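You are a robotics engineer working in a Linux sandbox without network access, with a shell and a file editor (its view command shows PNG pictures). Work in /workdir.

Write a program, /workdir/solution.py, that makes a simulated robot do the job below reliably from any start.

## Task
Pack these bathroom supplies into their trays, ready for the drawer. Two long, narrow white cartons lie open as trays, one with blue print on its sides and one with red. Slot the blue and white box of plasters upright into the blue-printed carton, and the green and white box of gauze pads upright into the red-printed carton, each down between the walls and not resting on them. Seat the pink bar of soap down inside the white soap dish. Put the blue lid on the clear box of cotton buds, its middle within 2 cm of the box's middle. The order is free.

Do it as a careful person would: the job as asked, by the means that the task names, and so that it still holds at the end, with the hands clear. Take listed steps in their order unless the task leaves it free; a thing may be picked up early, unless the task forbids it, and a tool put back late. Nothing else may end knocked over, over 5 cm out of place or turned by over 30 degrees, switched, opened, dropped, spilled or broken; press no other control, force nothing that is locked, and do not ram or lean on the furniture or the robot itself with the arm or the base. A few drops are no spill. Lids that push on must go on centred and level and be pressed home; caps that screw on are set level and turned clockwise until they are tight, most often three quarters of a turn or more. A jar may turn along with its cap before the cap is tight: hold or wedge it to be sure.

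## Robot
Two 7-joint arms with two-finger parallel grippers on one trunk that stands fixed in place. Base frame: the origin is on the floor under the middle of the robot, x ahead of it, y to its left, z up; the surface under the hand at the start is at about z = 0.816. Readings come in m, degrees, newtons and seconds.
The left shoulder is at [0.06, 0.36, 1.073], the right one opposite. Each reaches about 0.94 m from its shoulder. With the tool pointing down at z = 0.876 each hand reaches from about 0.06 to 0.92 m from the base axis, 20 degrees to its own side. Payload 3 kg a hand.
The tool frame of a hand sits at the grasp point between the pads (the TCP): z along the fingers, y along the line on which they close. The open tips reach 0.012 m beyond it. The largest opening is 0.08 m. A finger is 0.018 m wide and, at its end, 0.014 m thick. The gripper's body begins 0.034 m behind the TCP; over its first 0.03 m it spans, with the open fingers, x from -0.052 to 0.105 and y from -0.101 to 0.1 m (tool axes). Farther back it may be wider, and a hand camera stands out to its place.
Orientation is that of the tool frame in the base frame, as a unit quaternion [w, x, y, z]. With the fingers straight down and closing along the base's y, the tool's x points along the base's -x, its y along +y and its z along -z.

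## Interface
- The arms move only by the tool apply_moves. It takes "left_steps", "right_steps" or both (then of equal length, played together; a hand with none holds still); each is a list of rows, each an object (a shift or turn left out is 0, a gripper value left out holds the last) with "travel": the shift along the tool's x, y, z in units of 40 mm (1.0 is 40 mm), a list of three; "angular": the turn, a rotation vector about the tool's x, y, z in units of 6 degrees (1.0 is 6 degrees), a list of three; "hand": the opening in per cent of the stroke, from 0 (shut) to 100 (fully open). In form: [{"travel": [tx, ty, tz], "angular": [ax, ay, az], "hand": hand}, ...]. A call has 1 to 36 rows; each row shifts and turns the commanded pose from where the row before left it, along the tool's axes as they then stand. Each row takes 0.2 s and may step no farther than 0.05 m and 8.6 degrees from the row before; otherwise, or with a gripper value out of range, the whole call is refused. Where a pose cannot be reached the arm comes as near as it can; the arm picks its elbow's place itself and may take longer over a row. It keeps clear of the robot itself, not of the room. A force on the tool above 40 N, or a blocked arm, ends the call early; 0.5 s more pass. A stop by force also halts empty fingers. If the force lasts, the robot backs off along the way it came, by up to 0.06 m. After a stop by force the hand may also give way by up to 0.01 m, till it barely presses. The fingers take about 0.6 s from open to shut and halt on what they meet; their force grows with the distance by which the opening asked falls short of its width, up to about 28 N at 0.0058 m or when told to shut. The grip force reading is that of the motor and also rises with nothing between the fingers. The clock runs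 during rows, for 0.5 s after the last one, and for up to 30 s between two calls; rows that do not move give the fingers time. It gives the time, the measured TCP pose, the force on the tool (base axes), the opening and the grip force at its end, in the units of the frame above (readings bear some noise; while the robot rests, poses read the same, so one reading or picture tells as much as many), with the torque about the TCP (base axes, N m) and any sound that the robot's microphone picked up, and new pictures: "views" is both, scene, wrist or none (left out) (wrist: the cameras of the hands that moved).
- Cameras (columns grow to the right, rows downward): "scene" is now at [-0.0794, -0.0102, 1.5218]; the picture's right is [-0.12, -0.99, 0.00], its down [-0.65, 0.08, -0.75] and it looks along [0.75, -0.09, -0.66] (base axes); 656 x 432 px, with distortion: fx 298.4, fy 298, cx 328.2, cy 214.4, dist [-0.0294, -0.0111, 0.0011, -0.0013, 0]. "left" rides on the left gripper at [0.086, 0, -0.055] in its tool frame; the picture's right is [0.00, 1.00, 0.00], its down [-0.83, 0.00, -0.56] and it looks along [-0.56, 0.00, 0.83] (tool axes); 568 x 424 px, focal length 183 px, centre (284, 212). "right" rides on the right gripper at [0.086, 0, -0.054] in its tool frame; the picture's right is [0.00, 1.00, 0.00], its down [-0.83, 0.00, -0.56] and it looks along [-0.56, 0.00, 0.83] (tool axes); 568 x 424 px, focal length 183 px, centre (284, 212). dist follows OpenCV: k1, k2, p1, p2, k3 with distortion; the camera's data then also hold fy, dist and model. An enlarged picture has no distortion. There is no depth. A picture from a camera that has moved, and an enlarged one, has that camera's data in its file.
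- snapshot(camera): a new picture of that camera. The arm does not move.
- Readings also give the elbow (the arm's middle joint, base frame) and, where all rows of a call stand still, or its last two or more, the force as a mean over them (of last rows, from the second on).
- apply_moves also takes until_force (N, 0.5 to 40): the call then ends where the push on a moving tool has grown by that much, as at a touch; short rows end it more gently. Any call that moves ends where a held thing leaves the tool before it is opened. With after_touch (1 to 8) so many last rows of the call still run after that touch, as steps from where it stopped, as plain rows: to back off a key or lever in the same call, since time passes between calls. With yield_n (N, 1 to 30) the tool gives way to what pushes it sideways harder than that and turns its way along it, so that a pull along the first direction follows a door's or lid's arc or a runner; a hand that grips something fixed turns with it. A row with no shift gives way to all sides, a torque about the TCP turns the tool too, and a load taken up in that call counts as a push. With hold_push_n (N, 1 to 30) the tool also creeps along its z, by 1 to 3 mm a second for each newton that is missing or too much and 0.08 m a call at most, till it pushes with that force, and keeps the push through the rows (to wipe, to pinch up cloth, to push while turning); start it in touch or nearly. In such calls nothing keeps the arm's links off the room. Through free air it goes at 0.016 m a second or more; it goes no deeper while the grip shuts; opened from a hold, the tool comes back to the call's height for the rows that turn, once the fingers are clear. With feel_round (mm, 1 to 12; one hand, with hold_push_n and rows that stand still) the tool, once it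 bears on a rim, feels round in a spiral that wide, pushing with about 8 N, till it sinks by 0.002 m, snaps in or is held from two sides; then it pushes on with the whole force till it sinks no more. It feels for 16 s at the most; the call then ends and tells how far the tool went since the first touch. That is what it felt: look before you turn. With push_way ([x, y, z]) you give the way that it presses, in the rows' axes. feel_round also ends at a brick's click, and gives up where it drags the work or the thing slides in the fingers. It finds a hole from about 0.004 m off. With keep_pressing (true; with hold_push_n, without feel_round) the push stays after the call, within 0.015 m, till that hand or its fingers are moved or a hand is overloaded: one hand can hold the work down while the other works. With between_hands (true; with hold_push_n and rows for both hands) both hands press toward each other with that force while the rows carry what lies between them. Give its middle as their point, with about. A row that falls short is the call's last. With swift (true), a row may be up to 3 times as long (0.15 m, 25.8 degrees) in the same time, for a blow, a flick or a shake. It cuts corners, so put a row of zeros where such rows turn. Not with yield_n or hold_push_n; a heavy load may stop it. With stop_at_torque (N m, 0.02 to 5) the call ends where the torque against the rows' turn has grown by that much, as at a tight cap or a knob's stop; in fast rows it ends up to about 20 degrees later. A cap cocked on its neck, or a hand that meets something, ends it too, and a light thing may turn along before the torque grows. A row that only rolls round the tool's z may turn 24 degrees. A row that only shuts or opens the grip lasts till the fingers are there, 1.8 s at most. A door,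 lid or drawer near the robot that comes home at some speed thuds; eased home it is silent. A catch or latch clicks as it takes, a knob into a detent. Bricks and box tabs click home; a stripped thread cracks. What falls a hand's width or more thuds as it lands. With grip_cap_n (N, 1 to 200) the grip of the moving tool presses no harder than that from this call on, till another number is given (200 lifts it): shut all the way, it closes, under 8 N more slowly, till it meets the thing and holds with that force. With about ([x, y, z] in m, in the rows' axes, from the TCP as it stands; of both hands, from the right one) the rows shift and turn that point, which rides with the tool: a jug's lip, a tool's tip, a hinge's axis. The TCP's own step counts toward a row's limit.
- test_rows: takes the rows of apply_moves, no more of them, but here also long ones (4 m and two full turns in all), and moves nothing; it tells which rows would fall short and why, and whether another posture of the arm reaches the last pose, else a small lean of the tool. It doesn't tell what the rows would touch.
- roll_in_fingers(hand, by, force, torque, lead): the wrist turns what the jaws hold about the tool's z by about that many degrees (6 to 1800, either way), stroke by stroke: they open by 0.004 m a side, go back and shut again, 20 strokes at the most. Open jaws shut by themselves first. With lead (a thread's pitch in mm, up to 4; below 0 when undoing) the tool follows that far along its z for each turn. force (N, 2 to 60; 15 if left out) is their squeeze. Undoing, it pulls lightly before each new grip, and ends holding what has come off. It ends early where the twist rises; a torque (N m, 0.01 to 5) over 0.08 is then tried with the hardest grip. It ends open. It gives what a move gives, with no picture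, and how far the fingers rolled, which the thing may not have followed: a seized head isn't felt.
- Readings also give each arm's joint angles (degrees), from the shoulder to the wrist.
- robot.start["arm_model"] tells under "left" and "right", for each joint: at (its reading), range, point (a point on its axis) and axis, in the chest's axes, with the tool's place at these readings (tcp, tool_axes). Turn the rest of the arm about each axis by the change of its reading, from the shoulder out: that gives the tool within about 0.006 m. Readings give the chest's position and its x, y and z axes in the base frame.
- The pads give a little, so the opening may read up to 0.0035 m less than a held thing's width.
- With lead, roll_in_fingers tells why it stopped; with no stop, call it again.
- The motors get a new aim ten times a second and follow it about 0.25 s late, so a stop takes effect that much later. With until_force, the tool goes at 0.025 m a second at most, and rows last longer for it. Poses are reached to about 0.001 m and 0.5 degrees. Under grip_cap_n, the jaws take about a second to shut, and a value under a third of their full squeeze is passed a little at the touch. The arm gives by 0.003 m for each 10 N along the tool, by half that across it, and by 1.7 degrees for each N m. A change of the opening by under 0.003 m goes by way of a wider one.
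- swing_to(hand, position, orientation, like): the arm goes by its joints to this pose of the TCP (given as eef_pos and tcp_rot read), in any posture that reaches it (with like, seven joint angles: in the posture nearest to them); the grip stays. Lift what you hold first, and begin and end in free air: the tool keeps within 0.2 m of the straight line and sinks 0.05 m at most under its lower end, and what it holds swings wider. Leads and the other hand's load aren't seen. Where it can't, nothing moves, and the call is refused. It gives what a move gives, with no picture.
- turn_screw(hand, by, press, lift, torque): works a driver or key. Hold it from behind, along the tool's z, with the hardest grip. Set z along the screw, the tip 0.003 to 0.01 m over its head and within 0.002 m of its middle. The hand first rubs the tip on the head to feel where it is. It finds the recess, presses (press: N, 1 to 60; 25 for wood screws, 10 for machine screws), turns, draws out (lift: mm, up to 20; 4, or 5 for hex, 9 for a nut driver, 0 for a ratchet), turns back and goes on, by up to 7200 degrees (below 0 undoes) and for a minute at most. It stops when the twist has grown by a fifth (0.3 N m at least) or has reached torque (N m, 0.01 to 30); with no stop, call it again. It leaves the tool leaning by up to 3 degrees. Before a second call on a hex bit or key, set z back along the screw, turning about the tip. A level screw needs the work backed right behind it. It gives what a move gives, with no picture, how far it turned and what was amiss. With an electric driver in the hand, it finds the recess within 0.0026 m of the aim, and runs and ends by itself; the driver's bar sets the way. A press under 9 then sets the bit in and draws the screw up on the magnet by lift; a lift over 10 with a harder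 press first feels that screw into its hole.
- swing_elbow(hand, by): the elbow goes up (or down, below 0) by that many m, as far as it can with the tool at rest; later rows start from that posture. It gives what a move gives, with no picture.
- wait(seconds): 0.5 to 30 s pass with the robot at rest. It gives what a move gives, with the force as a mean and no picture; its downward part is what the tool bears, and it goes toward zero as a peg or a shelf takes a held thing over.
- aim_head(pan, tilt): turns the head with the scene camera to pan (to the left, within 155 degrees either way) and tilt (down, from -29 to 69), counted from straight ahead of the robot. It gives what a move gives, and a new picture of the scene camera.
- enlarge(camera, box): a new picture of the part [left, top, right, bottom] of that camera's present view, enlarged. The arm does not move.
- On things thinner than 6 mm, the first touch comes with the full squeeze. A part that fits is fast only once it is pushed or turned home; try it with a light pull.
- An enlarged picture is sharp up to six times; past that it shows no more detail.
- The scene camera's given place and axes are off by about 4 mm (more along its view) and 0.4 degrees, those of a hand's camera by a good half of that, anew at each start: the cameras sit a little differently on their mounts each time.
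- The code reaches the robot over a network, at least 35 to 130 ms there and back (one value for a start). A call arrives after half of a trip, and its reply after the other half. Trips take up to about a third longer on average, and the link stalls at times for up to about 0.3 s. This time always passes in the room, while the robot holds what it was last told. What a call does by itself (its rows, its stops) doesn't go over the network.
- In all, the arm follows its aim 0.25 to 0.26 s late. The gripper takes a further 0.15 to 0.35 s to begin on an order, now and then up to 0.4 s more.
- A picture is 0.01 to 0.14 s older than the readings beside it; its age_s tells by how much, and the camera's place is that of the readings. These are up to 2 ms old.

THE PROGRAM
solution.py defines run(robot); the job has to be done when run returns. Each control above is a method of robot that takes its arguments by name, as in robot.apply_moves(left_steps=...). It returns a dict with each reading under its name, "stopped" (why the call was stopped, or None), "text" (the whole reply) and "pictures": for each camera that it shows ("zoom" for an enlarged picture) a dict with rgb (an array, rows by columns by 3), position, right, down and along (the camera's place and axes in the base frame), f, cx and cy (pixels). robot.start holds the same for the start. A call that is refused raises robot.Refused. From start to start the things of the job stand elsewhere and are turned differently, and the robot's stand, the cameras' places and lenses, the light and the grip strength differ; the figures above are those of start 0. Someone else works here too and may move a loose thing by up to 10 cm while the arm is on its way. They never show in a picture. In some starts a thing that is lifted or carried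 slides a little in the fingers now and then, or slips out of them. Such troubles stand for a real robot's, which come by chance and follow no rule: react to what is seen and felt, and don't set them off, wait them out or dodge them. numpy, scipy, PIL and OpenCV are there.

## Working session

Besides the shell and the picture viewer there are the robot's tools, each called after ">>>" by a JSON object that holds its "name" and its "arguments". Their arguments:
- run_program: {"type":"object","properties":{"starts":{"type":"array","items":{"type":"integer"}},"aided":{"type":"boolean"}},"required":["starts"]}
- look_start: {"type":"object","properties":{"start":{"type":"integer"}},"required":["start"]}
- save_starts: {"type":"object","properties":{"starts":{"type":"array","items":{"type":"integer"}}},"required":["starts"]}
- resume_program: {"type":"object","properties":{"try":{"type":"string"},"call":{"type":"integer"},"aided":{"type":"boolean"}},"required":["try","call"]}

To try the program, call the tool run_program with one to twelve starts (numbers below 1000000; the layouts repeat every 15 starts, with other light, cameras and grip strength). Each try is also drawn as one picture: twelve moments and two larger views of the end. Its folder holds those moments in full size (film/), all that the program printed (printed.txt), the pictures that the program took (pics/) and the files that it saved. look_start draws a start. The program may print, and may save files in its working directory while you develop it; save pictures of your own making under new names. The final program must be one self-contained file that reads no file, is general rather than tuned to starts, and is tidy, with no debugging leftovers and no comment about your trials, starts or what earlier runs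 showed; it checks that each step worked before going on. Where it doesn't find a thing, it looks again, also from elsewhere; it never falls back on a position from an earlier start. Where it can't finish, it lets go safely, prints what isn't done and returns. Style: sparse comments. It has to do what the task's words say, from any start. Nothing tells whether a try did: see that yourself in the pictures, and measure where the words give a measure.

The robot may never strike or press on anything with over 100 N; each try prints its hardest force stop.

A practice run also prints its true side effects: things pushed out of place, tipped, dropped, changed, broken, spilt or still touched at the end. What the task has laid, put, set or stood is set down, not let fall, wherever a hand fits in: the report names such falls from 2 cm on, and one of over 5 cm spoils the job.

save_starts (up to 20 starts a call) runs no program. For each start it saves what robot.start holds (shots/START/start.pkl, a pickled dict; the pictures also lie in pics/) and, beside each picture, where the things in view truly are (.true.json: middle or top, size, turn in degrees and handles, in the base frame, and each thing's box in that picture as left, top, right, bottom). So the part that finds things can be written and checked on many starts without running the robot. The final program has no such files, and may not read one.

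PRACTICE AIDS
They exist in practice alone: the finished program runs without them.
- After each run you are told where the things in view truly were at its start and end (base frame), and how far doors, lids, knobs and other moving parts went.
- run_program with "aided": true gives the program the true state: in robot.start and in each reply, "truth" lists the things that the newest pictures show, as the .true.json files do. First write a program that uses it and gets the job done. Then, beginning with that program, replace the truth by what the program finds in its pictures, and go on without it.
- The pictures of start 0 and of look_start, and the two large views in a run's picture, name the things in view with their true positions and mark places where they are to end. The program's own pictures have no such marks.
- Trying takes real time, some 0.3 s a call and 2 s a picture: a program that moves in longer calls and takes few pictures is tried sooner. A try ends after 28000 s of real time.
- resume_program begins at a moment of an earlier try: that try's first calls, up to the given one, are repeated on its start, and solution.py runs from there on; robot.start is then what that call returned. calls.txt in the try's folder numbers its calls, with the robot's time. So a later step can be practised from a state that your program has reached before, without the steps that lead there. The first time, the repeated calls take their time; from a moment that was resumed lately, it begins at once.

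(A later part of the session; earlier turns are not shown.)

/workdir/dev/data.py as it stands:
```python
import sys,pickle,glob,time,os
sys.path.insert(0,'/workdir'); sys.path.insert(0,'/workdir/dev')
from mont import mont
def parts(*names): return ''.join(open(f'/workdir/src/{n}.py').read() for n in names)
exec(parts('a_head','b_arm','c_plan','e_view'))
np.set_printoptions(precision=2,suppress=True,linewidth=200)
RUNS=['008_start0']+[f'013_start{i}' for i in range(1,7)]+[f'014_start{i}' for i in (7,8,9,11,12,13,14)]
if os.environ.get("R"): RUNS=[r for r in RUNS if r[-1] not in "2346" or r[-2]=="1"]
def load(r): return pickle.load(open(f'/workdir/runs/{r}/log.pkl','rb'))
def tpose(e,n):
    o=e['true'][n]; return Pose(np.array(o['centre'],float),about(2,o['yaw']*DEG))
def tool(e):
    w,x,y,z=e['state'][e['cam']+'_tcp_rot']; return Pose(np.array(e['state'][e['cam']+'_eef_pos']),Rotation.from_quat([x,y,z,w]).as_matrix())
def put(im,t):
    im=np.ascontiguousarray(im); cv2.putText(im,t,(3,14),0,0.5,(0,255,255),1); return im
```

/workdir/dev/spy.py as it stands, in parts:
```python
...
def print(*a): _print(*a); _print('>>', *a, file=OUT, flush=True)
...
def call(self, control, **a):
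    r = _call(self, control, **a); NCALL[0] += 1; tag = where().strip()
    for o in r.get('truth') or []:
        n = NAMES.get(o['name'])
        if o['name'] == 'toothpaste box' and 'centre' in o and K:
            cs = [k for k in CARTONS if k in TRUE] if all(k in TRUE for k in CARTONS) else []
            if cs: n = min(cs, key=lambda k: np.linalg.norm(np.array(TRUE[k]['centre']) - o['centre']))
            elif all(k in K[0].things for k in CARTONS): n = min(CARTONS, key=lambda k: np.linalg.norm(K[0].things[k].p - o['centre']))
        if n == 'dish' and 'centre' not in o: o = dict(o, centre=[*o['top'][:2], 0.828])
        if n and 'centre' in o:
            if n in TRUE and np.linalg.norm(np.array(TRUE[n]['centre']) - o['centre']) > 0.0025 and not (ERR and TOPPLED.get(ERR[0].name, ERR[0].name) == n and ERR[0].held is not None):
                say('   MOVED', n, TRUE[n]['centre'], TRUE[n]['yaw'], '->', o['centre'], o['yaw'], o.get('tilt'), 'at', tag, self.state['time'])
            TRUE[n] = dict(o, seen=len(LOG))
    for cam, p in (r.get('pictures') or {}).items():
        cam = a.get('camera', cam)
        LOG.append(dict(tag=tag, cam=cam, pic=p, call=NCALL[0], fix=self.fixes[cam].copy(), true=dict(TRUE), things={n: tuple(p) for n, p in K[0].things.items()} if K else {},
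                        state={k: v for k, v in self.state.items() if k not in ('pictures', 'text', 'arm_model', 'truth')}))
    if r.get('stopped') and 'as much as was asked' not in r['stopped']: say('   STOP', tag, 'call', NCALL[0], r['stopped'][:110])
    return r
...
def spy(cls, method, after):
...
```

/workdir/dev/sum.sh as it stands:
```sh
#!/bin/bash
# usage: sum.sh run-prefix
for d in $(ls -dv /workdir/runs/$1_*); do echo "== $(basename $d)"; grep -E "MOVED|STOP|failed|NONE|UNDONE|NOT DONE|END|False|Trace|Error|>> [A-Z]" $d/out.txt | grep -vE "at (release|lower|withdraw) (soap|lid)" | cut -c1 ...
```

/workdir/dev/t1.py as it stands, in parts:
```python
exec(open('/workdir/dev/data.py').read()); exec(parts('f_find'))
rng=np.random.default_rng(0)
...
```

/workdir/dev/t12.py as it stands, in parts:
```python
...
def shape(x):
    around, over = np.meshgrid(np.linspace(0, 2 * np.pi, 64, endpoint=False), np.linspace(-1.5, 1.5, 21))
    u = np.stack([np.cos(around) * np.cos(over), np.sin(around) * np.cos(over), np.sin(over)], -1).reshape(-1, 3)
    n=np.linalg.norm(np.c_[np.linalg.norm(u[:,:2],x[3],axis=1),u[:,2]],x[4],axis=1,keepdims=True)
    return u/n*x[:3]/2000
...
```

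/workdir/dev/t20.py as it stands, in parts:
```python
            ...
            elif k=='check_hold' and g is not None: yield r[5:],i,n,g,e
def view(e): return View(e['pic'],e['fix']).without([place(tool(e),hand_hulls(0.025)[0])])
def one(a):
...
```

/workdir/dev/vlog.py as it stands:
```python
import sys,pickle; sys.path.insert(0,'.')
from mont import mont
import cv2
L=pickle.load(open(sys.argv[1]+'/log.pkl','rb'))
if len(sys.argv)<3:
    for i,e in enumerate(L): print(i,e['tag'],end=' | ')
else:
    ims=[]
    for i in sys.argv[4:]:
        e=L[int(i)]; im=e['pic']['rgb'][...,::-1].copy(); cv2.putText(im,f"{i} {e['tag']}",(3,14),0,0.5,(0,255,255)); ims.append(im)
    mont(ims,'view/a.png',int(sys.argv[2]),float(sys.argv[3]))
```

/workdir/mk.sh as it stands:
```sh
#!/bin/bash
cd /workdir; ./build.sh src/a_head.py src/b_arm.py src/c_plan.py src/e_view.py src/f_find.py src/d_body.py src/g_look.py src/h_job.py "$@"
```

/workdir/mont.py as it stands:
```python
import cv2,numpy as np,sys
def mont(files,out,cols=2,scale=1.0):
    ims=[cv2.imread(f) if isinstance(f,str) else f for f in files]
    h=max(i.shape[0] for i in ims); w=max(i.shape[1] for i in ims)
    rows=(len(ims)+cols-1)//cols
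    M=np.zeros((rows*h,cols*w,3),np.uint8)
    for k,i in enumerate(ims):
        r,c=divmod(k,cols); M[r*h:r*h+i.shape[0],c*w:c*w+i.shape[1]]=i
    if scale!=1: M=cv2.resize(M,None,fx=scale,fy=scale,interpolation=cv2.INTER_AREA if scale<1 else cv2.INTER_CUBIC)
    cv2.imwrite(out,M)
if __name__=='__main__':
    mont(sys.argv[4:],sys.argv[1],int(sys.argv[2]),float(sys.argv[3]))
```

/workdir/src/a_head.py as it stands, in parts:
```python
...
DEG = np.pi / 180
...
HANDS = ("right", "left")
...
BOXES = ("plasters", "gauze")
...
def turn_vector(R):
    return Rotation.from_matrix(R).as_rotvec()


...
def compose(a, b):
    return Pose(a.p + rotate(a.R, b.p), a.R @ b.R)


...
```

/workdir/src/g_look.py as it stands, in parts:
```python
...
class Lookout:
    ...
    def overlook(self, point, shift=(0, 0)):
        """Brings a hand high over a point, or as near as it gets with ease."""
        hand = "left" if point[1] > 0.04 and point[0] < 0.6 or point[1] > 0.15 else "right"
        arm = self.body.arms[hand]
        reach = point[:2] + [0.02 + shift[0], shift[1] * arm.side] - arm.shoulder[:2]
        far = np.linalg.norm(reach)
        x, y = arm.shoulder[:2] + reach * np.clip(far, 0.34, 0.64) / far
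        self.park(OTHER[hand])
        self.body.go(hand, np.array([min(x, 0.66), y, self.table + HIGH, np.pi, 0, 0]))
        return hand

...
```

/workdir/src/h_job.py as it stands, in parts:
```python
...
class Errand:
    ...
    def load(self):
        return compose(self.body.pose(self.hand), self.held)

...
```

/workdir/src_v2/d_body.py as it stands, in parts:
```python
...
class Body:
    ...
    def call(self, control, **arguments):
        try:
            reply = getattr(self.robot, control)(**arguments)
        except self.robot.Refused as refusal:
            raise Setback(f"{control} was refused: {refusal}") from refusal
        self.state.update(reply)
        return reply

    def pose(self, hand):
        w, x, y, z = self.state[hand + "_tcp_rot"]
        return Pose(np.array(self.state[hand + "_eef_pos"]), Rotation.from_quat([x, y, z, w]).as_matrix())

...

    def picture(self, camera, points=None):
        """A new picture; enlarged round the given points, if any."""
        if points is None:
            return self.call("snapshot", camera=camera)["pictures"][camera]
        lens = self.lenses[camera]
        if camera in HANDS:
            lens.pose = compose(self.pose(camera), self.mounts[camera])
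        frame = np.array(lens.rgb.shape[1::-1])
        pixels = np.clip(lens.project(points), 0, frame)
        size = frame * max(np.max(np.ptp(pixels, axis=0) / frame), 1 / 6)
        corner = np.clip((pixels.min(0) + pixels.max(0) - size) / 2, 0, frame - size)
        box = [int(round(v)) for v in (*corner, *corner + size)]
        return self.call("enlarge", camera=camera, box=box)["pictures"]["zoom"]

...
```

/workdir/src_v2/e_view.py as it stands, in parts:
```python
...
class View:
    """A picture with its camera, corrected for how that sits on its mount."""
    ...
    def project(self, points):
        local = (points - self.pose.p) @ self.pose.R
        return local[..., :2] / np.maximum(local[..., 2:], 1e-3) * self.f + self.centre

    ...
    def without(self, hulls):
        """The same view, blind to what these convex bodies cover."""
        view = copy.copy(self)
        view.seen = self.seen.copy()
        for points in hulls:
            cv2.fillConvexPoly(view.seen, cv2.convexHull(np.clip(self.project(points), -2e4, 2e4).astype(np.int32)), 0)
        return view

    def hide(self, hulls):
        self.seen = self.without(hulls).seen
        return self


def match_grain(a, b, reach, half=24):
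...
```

```bash
cd /workdir && cat > dev/t22.py <<'E'
exec(open('/workdir/dev/t1.py').read().split("if __name__")[0])
for r in ['028_start1','027_start8','027_start9','027_start10','020_start0','020_start2','020_start5']:
  L=load(r)
  for h in HANDS:
    E=[e for e in L if e['cam']==h]
    A=np.concatenate([np.c_[tool(e).R,np.eye(3)] for e in E]); b=np.concatenate([np.array(e['pic']['position'])-tool(e).p for e in E])
    A=np.r_[A,[[0,0,1,0,0,0]]]; b=np.r_[b,-0.0545]
    x=np.linalg.lstsq(A,b,rcond=None)[0]; res=(A@x-b)[:-1].reshape(-1,3)
    rot=[turn_vector(tool(e).R.T@View(e['pic']).pose.R) for e in E if e['pic']['f']<190]
    held=[((np.array(e['true'][n]['centre'])-tool(e).p)@tool(e).R[:,1]*1e3,x[3:]@tool(e).R[:,1]*1e3) for e in E for k,_,n in [e['tag'].partition(' ')] if k=='check_hold' and n in BOXES+('lid',)]
    print(r,h,len(E),x*1e3,'res sd',res.std(0)*1e3,'rot sd',np.std(rot,0)/DEG if rot else '', ' '.join('%.1f/%.1f'%p for p in held))
E
python3 dev/t22.py
```

```text
028_start1 right 29 [ 85.64   0.01 -54.5   -1.04   0.23  -0.27] res sd [0.19 0.18 0.17] rot sd  0.5/-0.1 0.4/1.0 0.1/1.0
028_start1 left 28 [ 85.61  -0.   -54.59  -0.18   0.83   0.42] res sd [0.16 0.13 0.15] rot sd  0.3/-0.8 0.4/-0.6 -0.2/-0.2
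027_start8 right 53 [ 85.69  -0.   -54.57  -0.9   -0.57  -0.38] res sd [0.18 0.14 0.18] rot sd [0.05 0.03 0.04] -0.6/0.9 0.5/0.9 -0.1/0.9
027_start8 left 32 [ 85.67   0.05 -54.53  -0.62   0.44   0.45] res sd [0.15 0.11 0.19] rot sd  0.3/-0.1 0.0/-0.3 -0.1/-0.5 -0.1/-0.5 -0.2/-0.5 0.2/-0.5 0.3/-0.5 -0.7/-0.6
027_start9 right 64 [ 85.59   0.03 -54.51  -0.64   0.08  -0.16] res sd [0.16 0.18 0.15] rot sd [0.06 0.03 0.03] 0.3/0.6 0.3/0.6 0.1/0.6 0.1/0.2
027_start9 left 31 [ 85.69   0.   -54.54  -0.06   0.53   0.31] res sd [0.17 0.13 0.17] rot sd  0.2/-0.1 0.5/-0.1 0.4/-0.0 0.4/0.4 0.1/0.4 0.2/-0.1
027_start10 right 83 [ 85.67   0.03 -54.62   0.9    0.49  -0.42] res sd [0.18 0.17 0.14] rot sd [0.04 0.05 0.05] -0.4/-0.9 0.2/-0.9 0.5/0.9 -0.7/-1.0 -0.1/-0.9 0.1/-0.9 0.8/-0.9 0.5/-0.9 0.8/-0.9
027_start10 left 16 [ 85.73   0.06 -54.52   0.72  -0.55   0.44] res sd [0.13 0.17 0.16] rot sd  
020_start0 right 54 [ 85.63  -0.02 -54.58   0.42  -0.9   -0.32] res sd [0.18 0.17 0.18] rot sd [0.05 0.04 0.05] 
020_start0 left 32 [ 85.53   0.02 -54.35  -0.57  -0.51   0.67] res sd [0.2  0.16 0.16] rot sd  -0.5/-0.6 0.4/-0.6 0.3/-0.6 -0.1/-0.6 -0.1/-0.3 0.4/-0.6
020_start2 right 63 [ 85.67   0.04 -54.51   0.76  -0.09  -0.17] res sd [0.18 0.2  0.15] rot sd [0.04 0.05 0.02] 0.3/-0.8 0.6/0.8 -0.5/-0.3 0.3/0.8
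020_start2 left 14 [ 85.59  -0.03 -54.43   0.17  -0.45   0.42] res sd [0.16 0.17 0.14] rot sd  0.0/0.4 0.2/0.1
020_start5 right 61 [ 85.61  -0.12 -54.52  -0.45   0.68  -0.2 ] res sd [0.17 0.16 0.18] rot sd [0.05 0.04 0.04] -0.2/-0.4
020_start5 left 32 [ 85.78  -0.01 -54.48   0.31   0.39   0.41] res sd [0.15 0.15 0.17] rot sd  0.1/0.5 0.3/0.5 -0.1/0.5 0.2/0.5 -0.2/0.3 -0.3/-0.2 0.0/0.3
```

```bash
cd /workdir && python3 - <<'E'
import re
s=open('dev/data.py').read()
s=s.replace("def load(r): return pickle.load(open(f'/workdir/runs/{r}/log.pkl','rb'))","""def load(r):
    L=pickle.load(open(f'/workdir/runs/{r}/log.pkl','rb'))
    if int(r[:3])<29:
        for h in HANDS:
            E=[e for e in L if e['cam']==h]
            if not E: continue
            d=np.mean([np.array(e['pic']['position'])-tool(e).p-tool(e).R@[0.08565,0,-0.05453] for e in E],0)
            for e in E: e['pic']['position']=np.array(e['pic']['position'])-d*[1,1,0]
    return L""")
open('dev/data.py','w').write(s)
s=open('src/d_body.py').read()
old=s[s.index("    def picture("):s.index("    def view(")]
new='''    def picture(self, camera, points):
        """A new picture, enlarged round the given points."""
        lens = self.lenses[camera]
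        if camera in HANDS:
            lens.pose = compose(self.pose(camera), self.mounts[camera])
        frame = np.array(lens.rgb.shape[1::-1])
        pixels = np.clip(lens.project(points), 0, frame)
        size = frame * max(np.max(np.ptp(pixels, axis=0) / frame), 1 / 6)
        corner = np.clip((pixels.min(0) + pixels.max(0) - size) / 2, 0, frame - size)
        box = [int(round(v)) for v in (*corner, *corner + size)]
        # A hand's camera is placed by the hand's own reading, as that is what the moves go by.
        return dict(self.call("enlarge", camera=camera, box=box)["pictures"]["zoom"], position=lens.pose.p)

'''
print(old)
E
grep -n "look(\|\.view(\|\.picture(" src/*.py; OMP_NUM_THREADS=1 python3 dev/t20.py
```

```text
    def picture(self, camera, points=None):
        """A new picture; enlarged round the given points, if any."""
        if points is None:
            return self.call("snapshot", camera=camera)["pictures"][camera]
        lens = self.lenses[camera]
        if camera in HANDS:
            lens.pose = compose(self.pose(camera), self.mounts[camera])
        frame = np.array(lens.rgb.shape[1::-1])
        pixels = np.clip(lens.project(points), 0, frame)
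        size = frame * max(np.max(np.ptp(pixels, axis=0) / frame), 1 / 6)
        corner = np.clip((pixels.min(0) + pixels.max(0) - size) / 2, 0, frame - size)
        box = [int(round(v)) for v in (*corner, *corner + size)]
        return self.call("enlarge", camera=camera, box=box)["pictures"]["zoom"]


src/d_body.py:111:        return View(self.picture(camera, points), self.fixes[camera])
src/g_look.py:61:                    pictures[hand].append(body.picture(hand, square(spots[hand], 0.06)))
src/g_look.py:70:    def look(self, hand, points=None, fingers=True):
src/g_look.py:73:        return self.body.view(hand, points).without(place(self.body.pose(hand), hull) for hull in hulls)
src/g_look.py:83:        return [self.body.view("scene", square(np.r_[tile, self.table + 0.02], 0.18)) for tile in TILES]
src/g_look.py:85:    def overlook(self, point, shift=(0, 0)):
src/g_look.py:110:        return self.sightings(name, [self.look(self.overlook(point), square(point, 0.17))], 0.18, leniency)
src/g_look.py:129:        views = [self.masked(self.look(self.overlook(guess.p, shift), points), name)]
src/g_look.py:132:            views.append(self.masked(self.look(self.overlook(guess.p, shift + [0, 0.11]), points), name))
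src/g_look.py:167:                views.append(self.look("right"))
src/h_job.py:27:        view = self.lookout.look(self.hand, outline(self.name, pose, margin), fingers=self.name not in BOXES)
src/h_job.py:100:        view = self.lookout.look(self.hand, outline(name, home, 0.025)).without([outline(self.name, self.load(), 0.003)])
020_start0 69 gauze true slide 11.4 -0.21 0.91 0.6 | -0.09 0.93 0.2 | -0.07 0.88 0.6
020_start0 70 gauze true slide 11.3 -0.24 0.87 0.5 | -0.25 0.87 0.6 | -0.09 0.87 0.7
020_start1 61 gauze true slide 0.3 0.48 0.52 1.4 | 0.19 0.24 1.1 | 0.45 0.52 1.7
020_start4 70 plasters true slide 0.4 0.61 0.62 0.6 | 0.31 0.41 8.0 | 0.55 0.62 6.7
020_start6 65 gauze true slide 0.9 0.79 0.80 1.6 | 0.76 0.78 1.5 | 0.61 0.64 3.5
020_start6 74 plasters true slide 0.3 0.67 0.69 0.4 | 0.62 0.67 3.0 | 0.60 0.61 0.3
020_start6 76 plasters true slide 0.5 0.63 0.63 0.9 | 0.56 0.60 3.4 | 0.60 0.61 0.5
020_start6 78 plasters true slide 0.5 0.64 0.65 0.6 | 0.57 0.61 5.0 | 0.57 0.59 0.7
027_start10 81 gauze true slide 0.9 0.30 0.33 2.2 | 0.17 0.28 37.7 | 0.44 0.48 1.5
027_start10 82 gauze true slide 0.3 0.36 0.39 1.8 | 0.28 0.32 2.2 | 0.51 0.54 0.7
027_start10 92 plasters true slide 1.4 0.73 0.75 1.7 | 0.67 0.69 1.7 | 0.54 0.59 1.2
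027_start9 70 gauze true slide 0.6 0.31 0.36 0.8 | 0.19 0.27 4.6 | 0.13 0.45 32.4
027_start9 71 gauze true slide 0.3 0.31 0.35 0.7 | 0.15 0.29 6.7 | 0.14 0.43 33.0
028_start1 27 gauze true slide 0.8 0.41 0.48 0.8 | 0.32 0.39 10.1 | 0.47 0.54 0.9
028_start1 28 gauze true slide 0.5 0.60 0.60 1.2 | 0.54 0.57 1.6 | 0.68 0.69 0.3
028_start1 49 plasters true slide 0.7 0.81 0.85 0.6 | 0.47 0.50 0.7 | 0.56 0.61 0.7
61
```

```bash
cd /workdir && python3 - <<'E'
s=open('src/d_body.py').read()
old=s[s.index("    def picture("):s.index("    def view(")]
new='''    def picture(self, camera, points=None):
        """A new picture, enlarged round any given points. A hand's camera is placed by the hand's own reading."""
        lens = self.lenses[camera]
        if camera in HANDS:
            lens.pose = compose(self.pose(camera), self.mounts[camera])
        if points is None:
            return dict(self.call("snapshot", camera=camera)["pictures"][camera], position=lens.pose.p)
        frame = np.array(lens.rgb.shape[1::-1])
        pixels = np.clip(lens.project(points), 0, frame)
        size = frame * max(np.max(np.ptp(pixels, axis=0) / frame), 1 / 6)
        corner = np.clip((pixels.min(0) + pixels.max(0) - size) / 2, 0, frame - size)
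        box = [int(round(v)) for v in (*corner, *corner + size)]
        return dict(self.call("enlarge", camera=camera, box=box)["pictures"]["zoom"], position=lens.pose.p)

'''
open('src/d_body.py','w').write(s.replace(old,new))
s=open('dev/spy.py').read()
s=s.replace("        cam = a.get('camera', cam)\n","        cam = a.get('camera', cam)\n        if cam in HANDS: p = dict(p, position=compose(self.pose(cam), self.mounts[cam]).p)\n")
open('dev/spy.py','w').write(s)
s=open('src/e_view.py').read()
s=s.replace('''
    def hide(self, hulls):
        self.seen = self.without(hulls).seen
        return self
''','')
open('src/e_view.py','w').write(s)
s=open('dev/data.py').read()
s+="\ndef _hide(self,hulls): self.seen=self.without(hulls).seen; return self\nView.hide=_hide\n"
open('dev/data.py','w').write(s)
s=open('src/g_look.py').read()
s=s.replace("[0.02 + shift[0],","[0.015 + shift[0],")
open('src/g_look.py','w').write(s)
E
./mk.sh dev/spy.py
```

```text
1588 solution.py
```

>>> {"name": "run_program", "arguments": {"starts": [11,12,13,14,3,8], "aided": true}}

```text
start 11: the program ran to its end; ended at 548 s after 280 calls; force stops 0; side effects: none; picture: runs/029_start11/film.png
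truly, at the start (base frame, m): box of plasters middle [0.398, 0.185, 0.868], turned -130.0 degrees; toothpaste box top [0.47, 0.03, 0.819], turned -90.0 degrees; box of gauze pads middle [0.374, 0.064, 0.868], turned 151.0 degrees; toothpaste box top [0.47, -0.25, 0.819], turned -90.0 degrees; bar of soap middle [0.689, -0.179, 0.831], turned -64.0 degrees; soap dish top [0.851, -0.144, 0.826], turned 69.0 degrees; cotton bud box lid middle [0.326, -0.347, 0.822], turned -90.0 degrees; cotton bud box middle [0.38, -0.116, 0.829], turned -126.0 degrees; toothbrush button middle [0.735, -0.28, 0.906], slid to -0.0 (shut 0.0, open 0.002); toothpaste box middle [0.47, -0.25, 0.835], turned -90.0 degrees; electric toothbrush middle [0.75, -0.28, 0.923], turned -90.0 degrees; hairbrush middle [0.596, -0.41, 0.836], turned -96.0 degrees; comb middle [0.59, -0.15, 0.818], turned -83.0 degrees; toothbrush middle [0.65, 0.11, 0.824], turned -86.0 degrees; toothbrush middle [0.58, 0.1, 0.824], turned -95.0 degrees; cotton bud middle [0.399, -0.13, 0.822], turned -126.0 degrees
truly, at the end (base frame, m): box of plasters middle [0.471, 0.027, 0.871], turned -90.0 degrees; toothpaste box top [0.47, 0.03, 0.819], turned -90.0 degrees; box of gauze pads middle [0.469, -0.249, 0.871], turned 91.0 degrees; toothpaste box top [0.47, -0.25, 0.819], turned -90.0 degrees; bar of soap middle [0.846, -0.143, 0.84], turned -112.0 degrees; soap dish top [0.851, -0.144, 0.826], turned 69.0 degrees; cotton bud box lid middle [0.382, -0.125, 0.84], turned -127.0 degrees; cotton bud box middle [0.381, -0.125, 0.829], turned -127.0 degrees
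truly, parts that move: toothbrush button slides from 0 (shut) to 2 (open) mm: -0 at the start, -0 to -0 on the way, -0 at the end; hair dryer switch slides from 0 (shut) to 16 (open) mm: 0 at the start, 0 to 0 on the way, 0 at the end; top supply drawer slides from 0 (shut) to 400 (open) mm: 0 at the start, 0 to 0 on the way, 0 at the end
The soap: it is not where it was.
The lid: it would not go into its seat.
The lid: the left hand did not arrive (out of reach).
soap -> dish: done
lid -> bud box: done
gauze -> red carton: done
plasters -> blue carton: done

start 12: the program ran to its end; ended at 536 s after 237 calls; force stops 0; side effects: none; picture: runs/029_start12/film.png
truly, at the start (base frame, m): box of plasters middle [0.328, 0.178, 0.868], turned -176.0 degrees; toothpaste box top [0.42, -0.02, 0.819], turned -90.0 degrees; box of gauze pads middle [0.307, -0.013, 0.868], turned -60.0 degrees; toothpaste box top [0.422, -0.284, 0.819], turned -97.0 degrees; bar of soap middle [0.833, -0.114, 0.831], turned 75.0 degrees; soap dish top [0.821, -0.281, 0.826], turned 160.0 degrees; cotton bud box lid middle [0.343, -0.486, 0.822], turned -90.0 degrees; cotton bud box middle [0.321, -0.161, 0.829], turned -168.0 degrees; tumbler middle [0.73, 0.13, 0.862], turned -90.0 degrees; toothbrush button middle [0.685, -0.33, 0.906], slid to -0.0 (shut 0.0, open 0.002); hairbrush middle [0.546, -0.46, 0.836], turned -96.0 degrees; toothbrush middle [0.6, 0.06, 0.824], turned -86.0 degrees; electric toothbrush middle [0.7, -0.33, 0.923], turned -90.0 degrees; toothbrush pot middle [0.77, 0.0, 0.866], turned -90.0 degrees; toothbrush middle [0.53, 0.05, 0.824], turned -95.0 degrees; toothpaste box middle [0.422, -0.284, 0.835], turned -97.0 degrees
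truly, at the end (base frame, m): box of plasters middle [0.46, 0.1, 0.847], turned -151.0 degrees; toothpaste box top [0.42, -0.02, 0.819], turned -90.0 degrees; box of gauze pads middle [0.423, -0.284, 0.871], turned -96.0 degrees; toothpaste box top [0.422, -0.284, 0.819], turned -97.0 degrees; bar of soap middle [0.803, -0.2, 0.831], turned 6.0 degrees; soap dish top [0.821, -0.281, 0.826], turned 160.0 degrees; cotton bud box lid middle [0.316, -0.16, 0.84], turned -168.0 degrees; cotton bud box middle [0.317, -0.161, 0.829], turned -168.0 degrees; hairbrush middle [0.546, -0.46, 0.836], turned -96.0 degrees
truly, parts that move: toothbrush button slides from 0 (shut) to 2 (open) mm: -0 at the start, -0 to -0 on the way, -0 at the end; hair dryer switch slides from 0 (shut) to 16 (open) mm: 0 at the start, 0 to 0 on the way, 0 at the end; top supply drawer slides from 0 (shut) to 400 (open) mm: 0 at the start, 0 to 0 on the way, 0 at the end; top toiletry drawer slides from 0 (shut) to 400 (open) mm: 0 at the start, 0 to 0 on the way, 0 at the end
The soap: the right hand did not arrive (stopped in row 15 (right hand): the held thing left the tool; the commanded pose is now the measured one).
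The plasters: the right hand did not arrive (stopped in row 10 (right hand): the held thing left the tool; the commanded pose is now the measured one).
The face-down plasters: it is not where it was.
The face-down plasters: it is not where it was.
soap -> dish: NOT DONE
lid -> bud box: done
gauze -> red carton: done
plasters -> blue carton: NOT DONE

start 13: the program ran to its end; ended at 377 s after 205 calls; force stops 0; side effects: none; picture: runs/029_start13/film.png
truly, at the start (base frame, m): box of plasters middle [0.392, 0.146, 0.868], turned 100.0 degrees; toothpaste box top [0.467, -0.038, 0.819], turned 50.0 degrees; box of gauze pads middle [0.35, 0.0, 0.868], turned -90.0 degrees; toothpaste box top [0.456, -0.284, 0.819], turned 107.0 degrees; bar of soap middle [0.672, -0.279, 0.831], turned -78.0 degrees; soap dish top [0.842, -0.195, 0.826], turned -37.0 degrees; cotton bud box lid middle [0.36, -0.568, 0.822], turned -90.0 degrees; cotton bud box middle [0.36, -0.18, 0.829], turned -90.0 degrees; toothpaste box middle [0.456, -0.284, 0.835], turned 107.0 degrees; toothbrush middle [0.58, 0.05, 0.824], turned -95.0 degrees; toothbrush middle [0.65, 0.06, 0.824], turned -86.0 degrees; cotton bud middle [0.383, -0.18, 0.822], turned -90.0 degrees; cotton bud middle [0.377, -0.179, 0.822], turned -90.0 degrees; cotton bud middle [0.371, -0.182, 0.822], turned -90.0 degrees; comb middle [0.59, -0.2, 0.818], turned -83.0 degrees; cotton bud middle [0.364, -0.18, 0.822], turned -90.0 degrees
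truly, at the end (base frame, m): box of plasters middle [0.468, -0.036, 0.871], turned 51.0 degrees; toothpaste box top [0.467, -0.038, 0.819], turned 50.0 degrees; box of gauze pads middle [0.457, -0.285, 0.871], turned -73.0 degrees; toothpaste box top [0.456, -0.284, 0.819], turned 107.0 degrees; bar of soap middle [0.84, -0.192, 0.84], turned -37.0 degrees; soap dish top [0.842, -0.195, 0.826], turned -37.0 degrees; cotton bud box lid middle [0.354, -0.177, 0.84], turned 90.0 degrees; cotton bud box middle [0.355, -0.177, 0.829], turned -90.0 degrees; hairbrush middle [0.596, -0.46, 0.836], turned -96.0 degrees
truly, parts that move: toothbrush button slides from 0 (shut) to 2 (open) mm: -0 at the start, -0 to -0 on the way, -0 at the end; hair dryer switch slides from 0 (shut) to 16 (open) mm: 0 at the start, 0 to 0 on the way, 0 at the end; top supply drawer slides from 0 (shut) to 400 (open) mm: 0 at the start, 0 to 0 on the way, 0 at the end
soap -> dish: done
lid -> bud box: done
gauze -> red carton: done
plasters -> blue carton: done

start 14: the program ran to its end; ended at 375 s after 205 calls; force stops 0; side effects: none; picture: runs/029_start14/film.png
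truly, at the start (base frame, m): box of plasters middle [0.455, 0.115, 0.868], turned -68.0 degrees; toothpaste box top [0.52, -0.02, 0.819], turned -90.0 degrees; box of gauze pads middle [0.431, -0.014, 0.868], turned 28.0 degrees; toothpaste box top [0.52, -0.3, 0.819], turned -90.0 degrees; bar of soap middle [0.728, -0.229, 0.831], turned 122.0 degrees; soap dish top [0.89, -0.142, 0.826], turned -148.0 degrees; cotton bud box lid middle [0.444, -0.548, 0.822], turned -90.0 degrees; cotton bud box middle [0.425, -0.172, 0.829], turned 64.0 degrees; toothpaste box middle [0.52, -0.3, 0.835], turned -90.0 degrees; toothbrush button middle [0.785, -0.33, 0.906], slid to -0.0 (shut 0.0, open 0.002); hairbrush middle [0.646, -0.46, 0.836], turned -96.0 degrees; electric toothbrush middle [0.8, -0.33, 0.923], turned -90.0 degrees; comb middle [0.64, -0.2, 0.818], turned -83.0 degrees; cotton bud middle [0.444, -0.183, 0.822], turned 64.0 degrees; cotton bud middle [0.438, -0.179, 0.822], turned 64.0 degrees; cotton bud middle [0.433, -0.174, 0.822], turned 64.0 degrees
truly, at the end (base frame, m): box of plasters middle [0.52, -0.02, 0.871], turned -90.0 degrees; toothpaste box top [0.52, -0.02, 0.819], turned -90.0 degrees; box of gauze pads middle [0.521, -0.294, 0.871], turned 90.0 degrees; toothpaste box top [0.52, -0.3, 0.819], turned -90.0 degrees; bar of soap middle [0.893, -0.147, 0.84], turned -151.0 degrees; soap dish top [0.89, -0.142, 0.826], turned -148.0 degrees; cotton bud box lid middle [0.426, -0.177, 0.84], turned -116.0 degrees; cotton bud box middle [0.425, -0.176, 0.829], turned 64.0 degrees
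truly, parts that move: toothbrush button slides from 0 (shut) to 2 (open) mm: -0 at the start, -0 to -0 on the way, -0 at the end; top supply drawer slides from 0 (shut) to 400 (open) mm: 0 at the start, 0 to 0 on the way, 0 at the end; hair dryer switch slides from 0 (shut) to 16 (open) mm: 0 at the start, 0 to 0 on the way, 0 at the end
soap -> dish: done
lid -> bud box: done
gauze -> red carton: done
plasters -> blue carton: done

start 3: the program ran to its end; ended at 374 s after 205 calls; force stops 0; side effects: none; picture: runs/029_start3/film.png
truly, at the start (base frame, m): box of plasters middle [0.43, 0.152, 0.868], turned -167.0 degrees; toothpaste box top [0.52, 0.03, 0.819], turned -90.0 degrees; box of gauze pads middle [0.4, 0.05, 0.868], turned -90.0 degrees; toothpaste box top [0.52, -0.25, 0.819], turned -90.0 degrees; bar of soap middle [0.729, -0.119, 0.831], turned 119.0 degrees; soap dish top [0.882, -0.078, 0.826], turned -103.0 degrees; cotton bud box lid middle [0.539, -0.405, 0.822], turned -90.0 degrees; cotton bud box middle [0.399, -0.134, 0.829], turned 4.0 degrees; toothbrush middle [0.7, 0.11, 0.824], turned -86.0 degrees; toothbrush middle [0.63, 0.1, 0.824], turned -95.0 degrees; tumbler middle [0.83, 0.18, 0.862], turned -90.0 degrees; toothpaste box middle [0.52, -0.25, 0.835], turned -90.0 degrees; toothbrush pot middle [0.87, 0.05, 0.866], turned -90.0 degrees; toothpaste box middle [0.52, 0.03, 0.835], turned -90.0 degrees; cotton bud middle [0.399, -0.155, 0.822], turned 4.0 degrees; cotton bud middle [0.4, -0.149, 0.822], turned 4.0 degrees
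truly, at the end (base frame, m): box of plasters middle [0.52, 0.031, 0.871], turned 90.0 degrees; toothpaste box top [0.52, 0.03, 0.819], turned -90.0 degrees; box of gauze pads middle [0.52, -0.249, 0.871], turned -90.0 degrees; toothpaste box top [0.52, -0.25, 0.819], turned -90.0 degrees; bar of soap middle [0.875, -0.081, 0.84], turned 78.0 degrees; soap dish top [0.882, -0.078, 0.826], turned -103.0 degrees; cotton bud box lid middle [0.395, -0.127, 0.84], turned 4.0 degrees; cotton bud box middle [0.396, -0.128, 0.829], turned 4.0 degrees
truly, parts that move: toothbrush button slides from 0 (shut) to 2 (open) mm: -0 at the start, -0 to -0 on the way, -0 at the end; top supply drawer slides from 0 (shut) to 400 (open) mm: 0 at the start, 0 to 0 on the way, 0 at the end; hair dryer switch slides from 0 (shut) to 16 (open) mm: 0 at the start, 0 to 0 on the way, 0 at the end; top toiletry drawer slides from 0 (shut) to 400 (open) mm: 0 at the start, 0 to 0 on the way, 0 at the end
soap -> dish: done
lid -> bud box: done
gauze -> red carton: done
plasters -> blue carton: done

start 8: the program ran to its end; ended at 403 s after 209 calls; force stops 0; side effects: none; picture: runs/029_start8/film.png
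truly, at the start (base frame, m): box of plasters middle [0.407, 0.23, 0.868], turned -79.0 degrees; toothpaste box top [0.475, 0.087, 0.819], turned 95.0 degrees; box of gauze pads middle [0.373, 0.109, 0.868], turned -44.0 degrees; toothpaste box top [0.455, -0.211, 0.819], turned -75.0 degrees; bar of soap middle [0.714, -0.139, 0.831], turned -25.0 degrees; soap dish top [0.844, -0.018, 0.826], turned -84.0 degrees; cotton bud box lid middle [0.398, -0.42, 0.822], turned -90.0 degrees; cotton bud box middle [0.36, -0.08, 0.829], turned -90.0 degrees; toothbrush middle [0.58, 0.15, 0.824], turned -95.0 degrees; toothbrush middle [0.65, 0.16, 0.824], turned -86.0 degrees; toothbrush button middle [0.735, -0.23, 0.906], slid to -0.0 (shut 0.0, open 0.002); electric toothbrush middle [0.75, -0.23, 0.923], turned -90.0 degrees; tumbler middle [0.78, 0.23, 0.862], turned -90.0 degrees; toothpaste box middle [0.475, 0.087, 0.835], turned 95.0 degrees; hairbrush middle [0.596, -0.36, 0.836], turned -96.0 degrees; toothpaste box middle [0.455, -0.211, 0.835], turned -75.0 degrees
truly, at the end (base frame, m): box of plasters middle [0.474, 0.089, 0.871], turned -85.0 degrees; toothpaste box top [0.475, 0.087, 0.819], turned 95.0 degrees; box of gauze pads middle [0.452, -0.21, 0.871], turned -75.0 degrees; toothpaste box top [0.455, -0.211, 0.819], turned -75.0 degrees; bar of soap middle [0.846, -0.019, 0.84], turned -83.0 degrees; soap dish top [0.844, -0.018, 0.826], turned -84.0 degrees; cotton bud box lid middle [0.358, -0.082, 0.84], turned -90.0 degrees; cotton bud box middle [0.359, -0.082, 0.829], turned -90.0 degrees
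truly, parts that move: toothbrush button slides from 0 (shut) to 2 (open) mm: -0 at the start, -0 to -0 on the way, -0 at the end; hair dryer switch slides from 0 (shut) to 16 (open) mm: 0 at the start, 0 to 0 on the way, 0 at the end; top supply drawer slides from 0 (shut) to 400 (open) mm: 0 at the start, 0 to 0 on the way, 0 at the end
soap -> dish: done
lid -> bud box: done
gauze -> red carton: done
plasters -> blue carton: done
```

```bash
cd /workdir; dev/sum.sh 029; grep -h "inspect.*carton.*err" runs/029_*/out.txt | awk '{print $4,$5}' | sort | uniq -c; grep -h "inspect.*carton.*err" runs/029_*/out.txt | sed 's/.*inspect//' | cut -c1-90
```

```text
== 029_start3
END t 374.2 cpu 95 pics 87 calls 205
== 029_start8
END t 402.8 cpu 107 pics 87 calls 209
== 029_start11
   MOVED soap [0.689, -0.179, 0.831] -64.0 -> [0.669, -0.107, 0.831] -65.0 0 at pick soap 131.8
   MOVED soap [0.669, -0.107, 0.831] -65.0 -> [0.664, -0.089, 0.831] -66.0 0 at track soap 131.8
  track failed #40 call 76: it is not where it was ['0.02/1.00']
  pick failed #40 call 76: it is not where it was ['0.02/1.00']
>> The soap: it is not where it was.
  inspect #41 c82 soap NONE  best 0.04 | 0.03/1.00 0.04/1.00
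  verify #45 c90 soap UNDONE t 152.7 
  lower #62 c139 False miss [ 1.6 -4.1  8.1] 
  lower #64 c145 False miss [ 2.1 -4.8  8.6] 
>> The lid: it would not go into its seat.
  verify #67 c160 lid UNDONE t 291.4 
  pick failed #67 call 164: the left hand did not arrive (out of reach) []
>> The lid: the left hand did not arrive (out of reach).
  verify #70 c174 lid UNDONE t 327.7 
END t 547.8 cpu 130 pics 108 calls 280
== 029_start12
   STOP carry soap call 86 stopped in row 15 (right hand): the held thing left the tool; the commanded pose is now the measured one
>> The soap: the right hand did not arrive (stopped in row 15 (right hand): the held thing left the tool; the commanded pose is now the measured one).
  verify #47 c97 soap UNDONE t 167.3 
  plan #47 c97 PLAN soap NONE 
  plan #56 c125 PLAN soap NONE 
  plan #66 c155 PLAN soap NONE 
   STOP carry plasters call 169 stopped in row 10 (right hand): the held thing left the tool; the commanded pose is now the measured one
>> The plasters: the right hand did not arrive (stopped in row 10 (right hand): the held thing left the tool; the commanded pose is now the measured one).
  inspect #73 c178 plasters NONE  best 0.33 | 0.32/1.00 0.28/1.00
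  inspect #76 c185 face-down plasters NONE  best 0.67 | 0.63/1.00 0.54/1.00
  verify #78 c189 plasters UNDONE t 378.9 
  plan #78 c189 PLAN soap NONE 
  track failed #80 call 195: it is not where it was ['0.69/0.95']
  pick failed #80 call 195: it is not where it was ['0.69/0.95']
>> The face-down plasters: it is not where it was.
  verify #82 c203 plasters UNDONE t 423.4 
  plan #82 c203 PLAN soap NONE 
  track failed #84 call 210: it is not where it was ['0.48/1.00']
  pick failed #84 call 210: it is not where it was ['0.48/1.00']
>> The face-down plasters: it is not where it was.
  inspect #86 c218 face-down plasters NONE  best 0.69 | 0.69/1.00 0.64/1.00
  verify #89 c225 plasters UNDONE t 484.6 
  plan #89 c225 PLAN soap NONE 
  plan #89 c225 PLAN plasters NONE 
  plan #89 c225 PLAN soap NONE 
  plan #89 c225 PLAN plasters NONE 
  plan #89 c225 PLAN soap NONE 
>> soap -> dish: NOT DONE
>> plasters -> blue carton: NOT DONE
END t 535.6 cpu 212 pics 95 calls 237
== 029_start13
END t 377.0 cpu 96 pics 87 calls 205
== 029_start14
   MOVED gauze [0.521, -0.299, 0.875] 90.0 -> [0.521, -0.294, 0.871] 90.0 0 at release gauze 267.3
END t 375.2 cpu 95 pics 87 calls 205
      5 blue carton
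     12 red carton
 #89 c233 red carton [ 471. -250.  835.] err [-0.5  0.6 -0.1] -0.7 tilt 0/0 best 0.72 | 0.
 #99 c263 blue carton [471.  29. 835.] err [ 1.2  0.9 -0.1] -0.0 tilt 0/0 best 0.86 | 0.63
 #102 c269 red carton [ 470. -249.  835.] err [-0.8  0.3 -0.1] -0.7 tilt 0/0 best 0.69 | 0
 #66 c155 red carton [ 423. -283.  835.] err [-1.2  0.7  0.4] -0.6 tilt 0/0 best 0.72 | 0.
 #92 c232 red carton [ 423. -283.  835.] err [-1.2  1.   0.4] -0.6 tilt 0/0 best 0.72 | 0.
 #68 c158 red carton [ 457. -285.  835.] err [-1.4 -0.8  0.4] 0.7 tilt 0/0 best 0.80 | 0.5
 #78 c188 blue carton [467. -38. 835.] err [ 0.4 -0.1  0.4] 0.6 tilt 0/0 best 0.66 | 0.30/
 #86 c204 red carton [ 457. -285.  835.] err [-1.7 -0.9  0.4] 0.7 tilt 0/0 best 0.78 | 0.4
 #68 c158 red carton [ 521. -298.  835.] err [-1.8  0.8 -0.4] -0.8 tilt 0/0 best 0.74 | 0.
 #78 c188 blue carton [521. -20. 835.] err [-0.3  1.1 -0.4] -0.2 tilt 0/0 best 0.87 | 0.53
 #86 c204 red carton [ 521. -299.  835.] err [-1.3  0.5 -0.4] -0.8 tilt 0/0 best 0.72 | 0.
 #68 c158 red carton [ 521. -249.  835.] err [-1.3  0.7 -0.3] -0.7 tilt 0/0 best 0.66 | 0.
 #78 c188 blue carton [521.  30. 835.] err [ 0.2  1.  -0.3] -0.2 tilt 0/0 best 0.88 | 0.53
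 #81 c194 red carton [ 521. -249.  835.] err [-1.1  0.6 -0.3] -0.7 tilt 0/0 best 0.66 | 0.
 #68 c161 red carton [ 455. -210.  835.] err [-1.4  0.3  0.4] -1.2 tilt 0/0 best 0.64 | 0.
 #78 c191 blue carton [475.  87. 835.] err [-0.1  0.5  0.4] -0.2 tilt 0/0 best 0.81 | 0.52
 #81 c198 red carton [ 455. -210.  835.] err [-1.4  0.1  0.4] -1.2 tilt 0/0 best 0.64 | 0.
```

```bash
cd /workdir && sed -n '13,26p;55,100p' runs/029_start12/out.txt | cut -c1-170; python3 dev/vlog.py runs/029_start12 4 0.8 45 46 47 74 77 79 80 84
```

```text
  plan #39 c72 PLAN soap right cost 9.5 gap 16 grasp [-9.9 10.   0.4] tilt [-1.7 -3.6] creep [0. 0.] 
  track #40 c76 err [0.6 0.2 0.4] -1.2 tilt 0/0 0.73/1.00
  track #41 c78 err [0.  0.  0.4] -1.1 tilt 0/0 0.72/1.00
  pick #42 c82 w 0.054 t 141.4 0.58/0.64
  check_hold #43 c83 err [-0.5 -0.4  1.4] -1.7 tilt 10/1 held [-7.3  0.  10. ] 0.58/0.64 0.60/0.64
  check_hold #44 c85 err [-0.4 -0.2  1.4] -1.6 tilt 10/1 held [-7.3  0.  10. ] 0.59/0.64 0.62/0.67
   STOP carry soap call 86 stopped in row 15 (right hand): the held thing left the tool; the commanded pose is now the measured one
>> The soap: the right hand did not arrive (stopped in row 15 (right hand): the held thing left the tool; the commanded pose is now the measured one).
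  inspect #46 c95 soap [ 804. -199.  831.] err [1.3 0.8 0.4] 0.1 tilt 0/11 best 0.72 | 0.69/1.00 0.69/1.00
  inspect #47 c97 dish [ 821. -281.  828.] err [ 0.2 -0.4  0.4] 0.4 tilt 0/0 best 0.80 | 0.28/1.00 0.31/0.82
  verify #47 c97 soap UNDONE t 167.3 
  plan #47 c97 PLAN soap NONE 
  plan #47 c97 PLAN lid right cost 5.9 gap 20 grasp [-10.4   0.    0. ] tilt [0. 0.] creep [0. 0.] 
  track #48 c101 err [ 0.1 -0.3  0.4] 0.1 tilt 0/0 0.77/1.00
  check_hold #70 c166 err [-0.9  0.5  2.5] 0.4 tilt 0/0 held [ 0.1  0.  31.5] 0.95/0.78 0.95/0.78
  check_hold #71 c168 err [-1.3  0.8  2.4] -0.2 tilt 0/0 held [ 0.1  0.  31.5] 0.93/0.78 0.94/0.78
   STOP carry plasters call 169 stopped in row 10 (right hand): the held thing left the tool; the commanded pose is now the measured one
>> The plasters: the right hand did not arrive (stopped in row 10 (right hand): the held thing left the tool; the commanded pose is now the measured one).
  inspect #73 c178 plasters NONE  best 0.33 | 0.32/1.00 0.28/1.00
  inspect #76 c185 face-down plasters NONE  best 0.67 | 0.63/1.00 0.54/1.00
  inspect #78 c189 face-down plasters [518. -69. 817.] err [177.6  33.9  14.6] -18.5 tilt 101/90 best 0.67 | 0.67/1.00 0.59/1.00
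  verify #78 c189 plasters UNDONE t 378.9 
  plan #78 c189 PLAN soap NONE 
  plan #78 c189 PLAN face-down plasters right cost 4.6 gap 19 grasp [-14.3   0.    0. ] tilt [0. 0.] creep [0. 0.] 
  track #79 c193 err [173.1  57.1  12.6] -23.7 tilt 96/90 0.66/0.97
  track failed #80 call 195: it is not where it was ['0.69/0.95']
  pick failed #80 call 195: it is not where it was ['0.69/0.95']
>> The face-down plasters: it is not where it was.
  inspect #82 c203 face-down plasters [554. -34. 829.] err [  83.5 -141.3  -17.6] 65.6 tilt 90/90 best 0.71 | 0.71/1.00 0.67/1.00
  verify #82 c203 plasters UNDONE t 423.4 
  plan #82 c203 PLAN soap NONE 
  plan #82 c203 PLAN face-down plasters left cost 4.8 gap 17 grasp [-15.   0.   0.] tilt [0. 0.] creep [0. 0.] 
  track #83 c208 err [  83.5 -141.3  -17.6] 65.6 tilt 90/90 0.52/1.00
  track failed #84 call 210: it is not where it was ['0.48/1.00']
  pick failed #84 call 210: it is not where it was ['0.48/1.00']
>> The face-down plasters: it is not where it was.
  inspect #86 c218 face-down plasters NONE  best 0.69 | 0.69/1.00 0.64/1.00
  inspect #89 c225 face-up plasters [460. 100. 848.] err [-0.1 -0.2  1.1] -0.7 tilt 88/90 best 0.90 | 0.90/1.00 0.65/1.00
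  verify #89 c225 plasters UNDONE t 484.6 
  plan #89 c225 PLAN soap NONE 
  plan #89 c225 PLAN plasters NONE 
  plan #89 c225 PLAN soap NONE 
  plan #89 c225 PLAN plasters NONE 
  plan #89 c225 PLAN soap NONE 
  inspect #91 c230 gauze [ 423. -284.  872.] err [ 0.5 -0.2  0.9] -0.2 tilt 0/0 best 0.85 | 0.83/1.00 0.83/1.00
  inspect #92 c232 red carton [ 423. -283.  835.] err [-1.2  1.   0.4] -0.6 tilt 0/0 best 0.72 | 0.32/0.75 0.54/0.55
  verify #92 c232 gauze DONE t 528.4 
  inspect #94 c236 lid [ 317. -160.  840.] err [-0.8 -0.   0.4] 0.4 tilt 0/0 best 0.84 | 0.82/1.00 0.82/1.00
  verify #94 c236 lid DONE t 532.5 
>> soap -> dish: NOT DONE
>> lid -> bud box: done
>> gauze -> red carton: done
>> plasters -> blue carton: NOT DONE
END t 535.6 cpu 212 pics 95 calls 237
```

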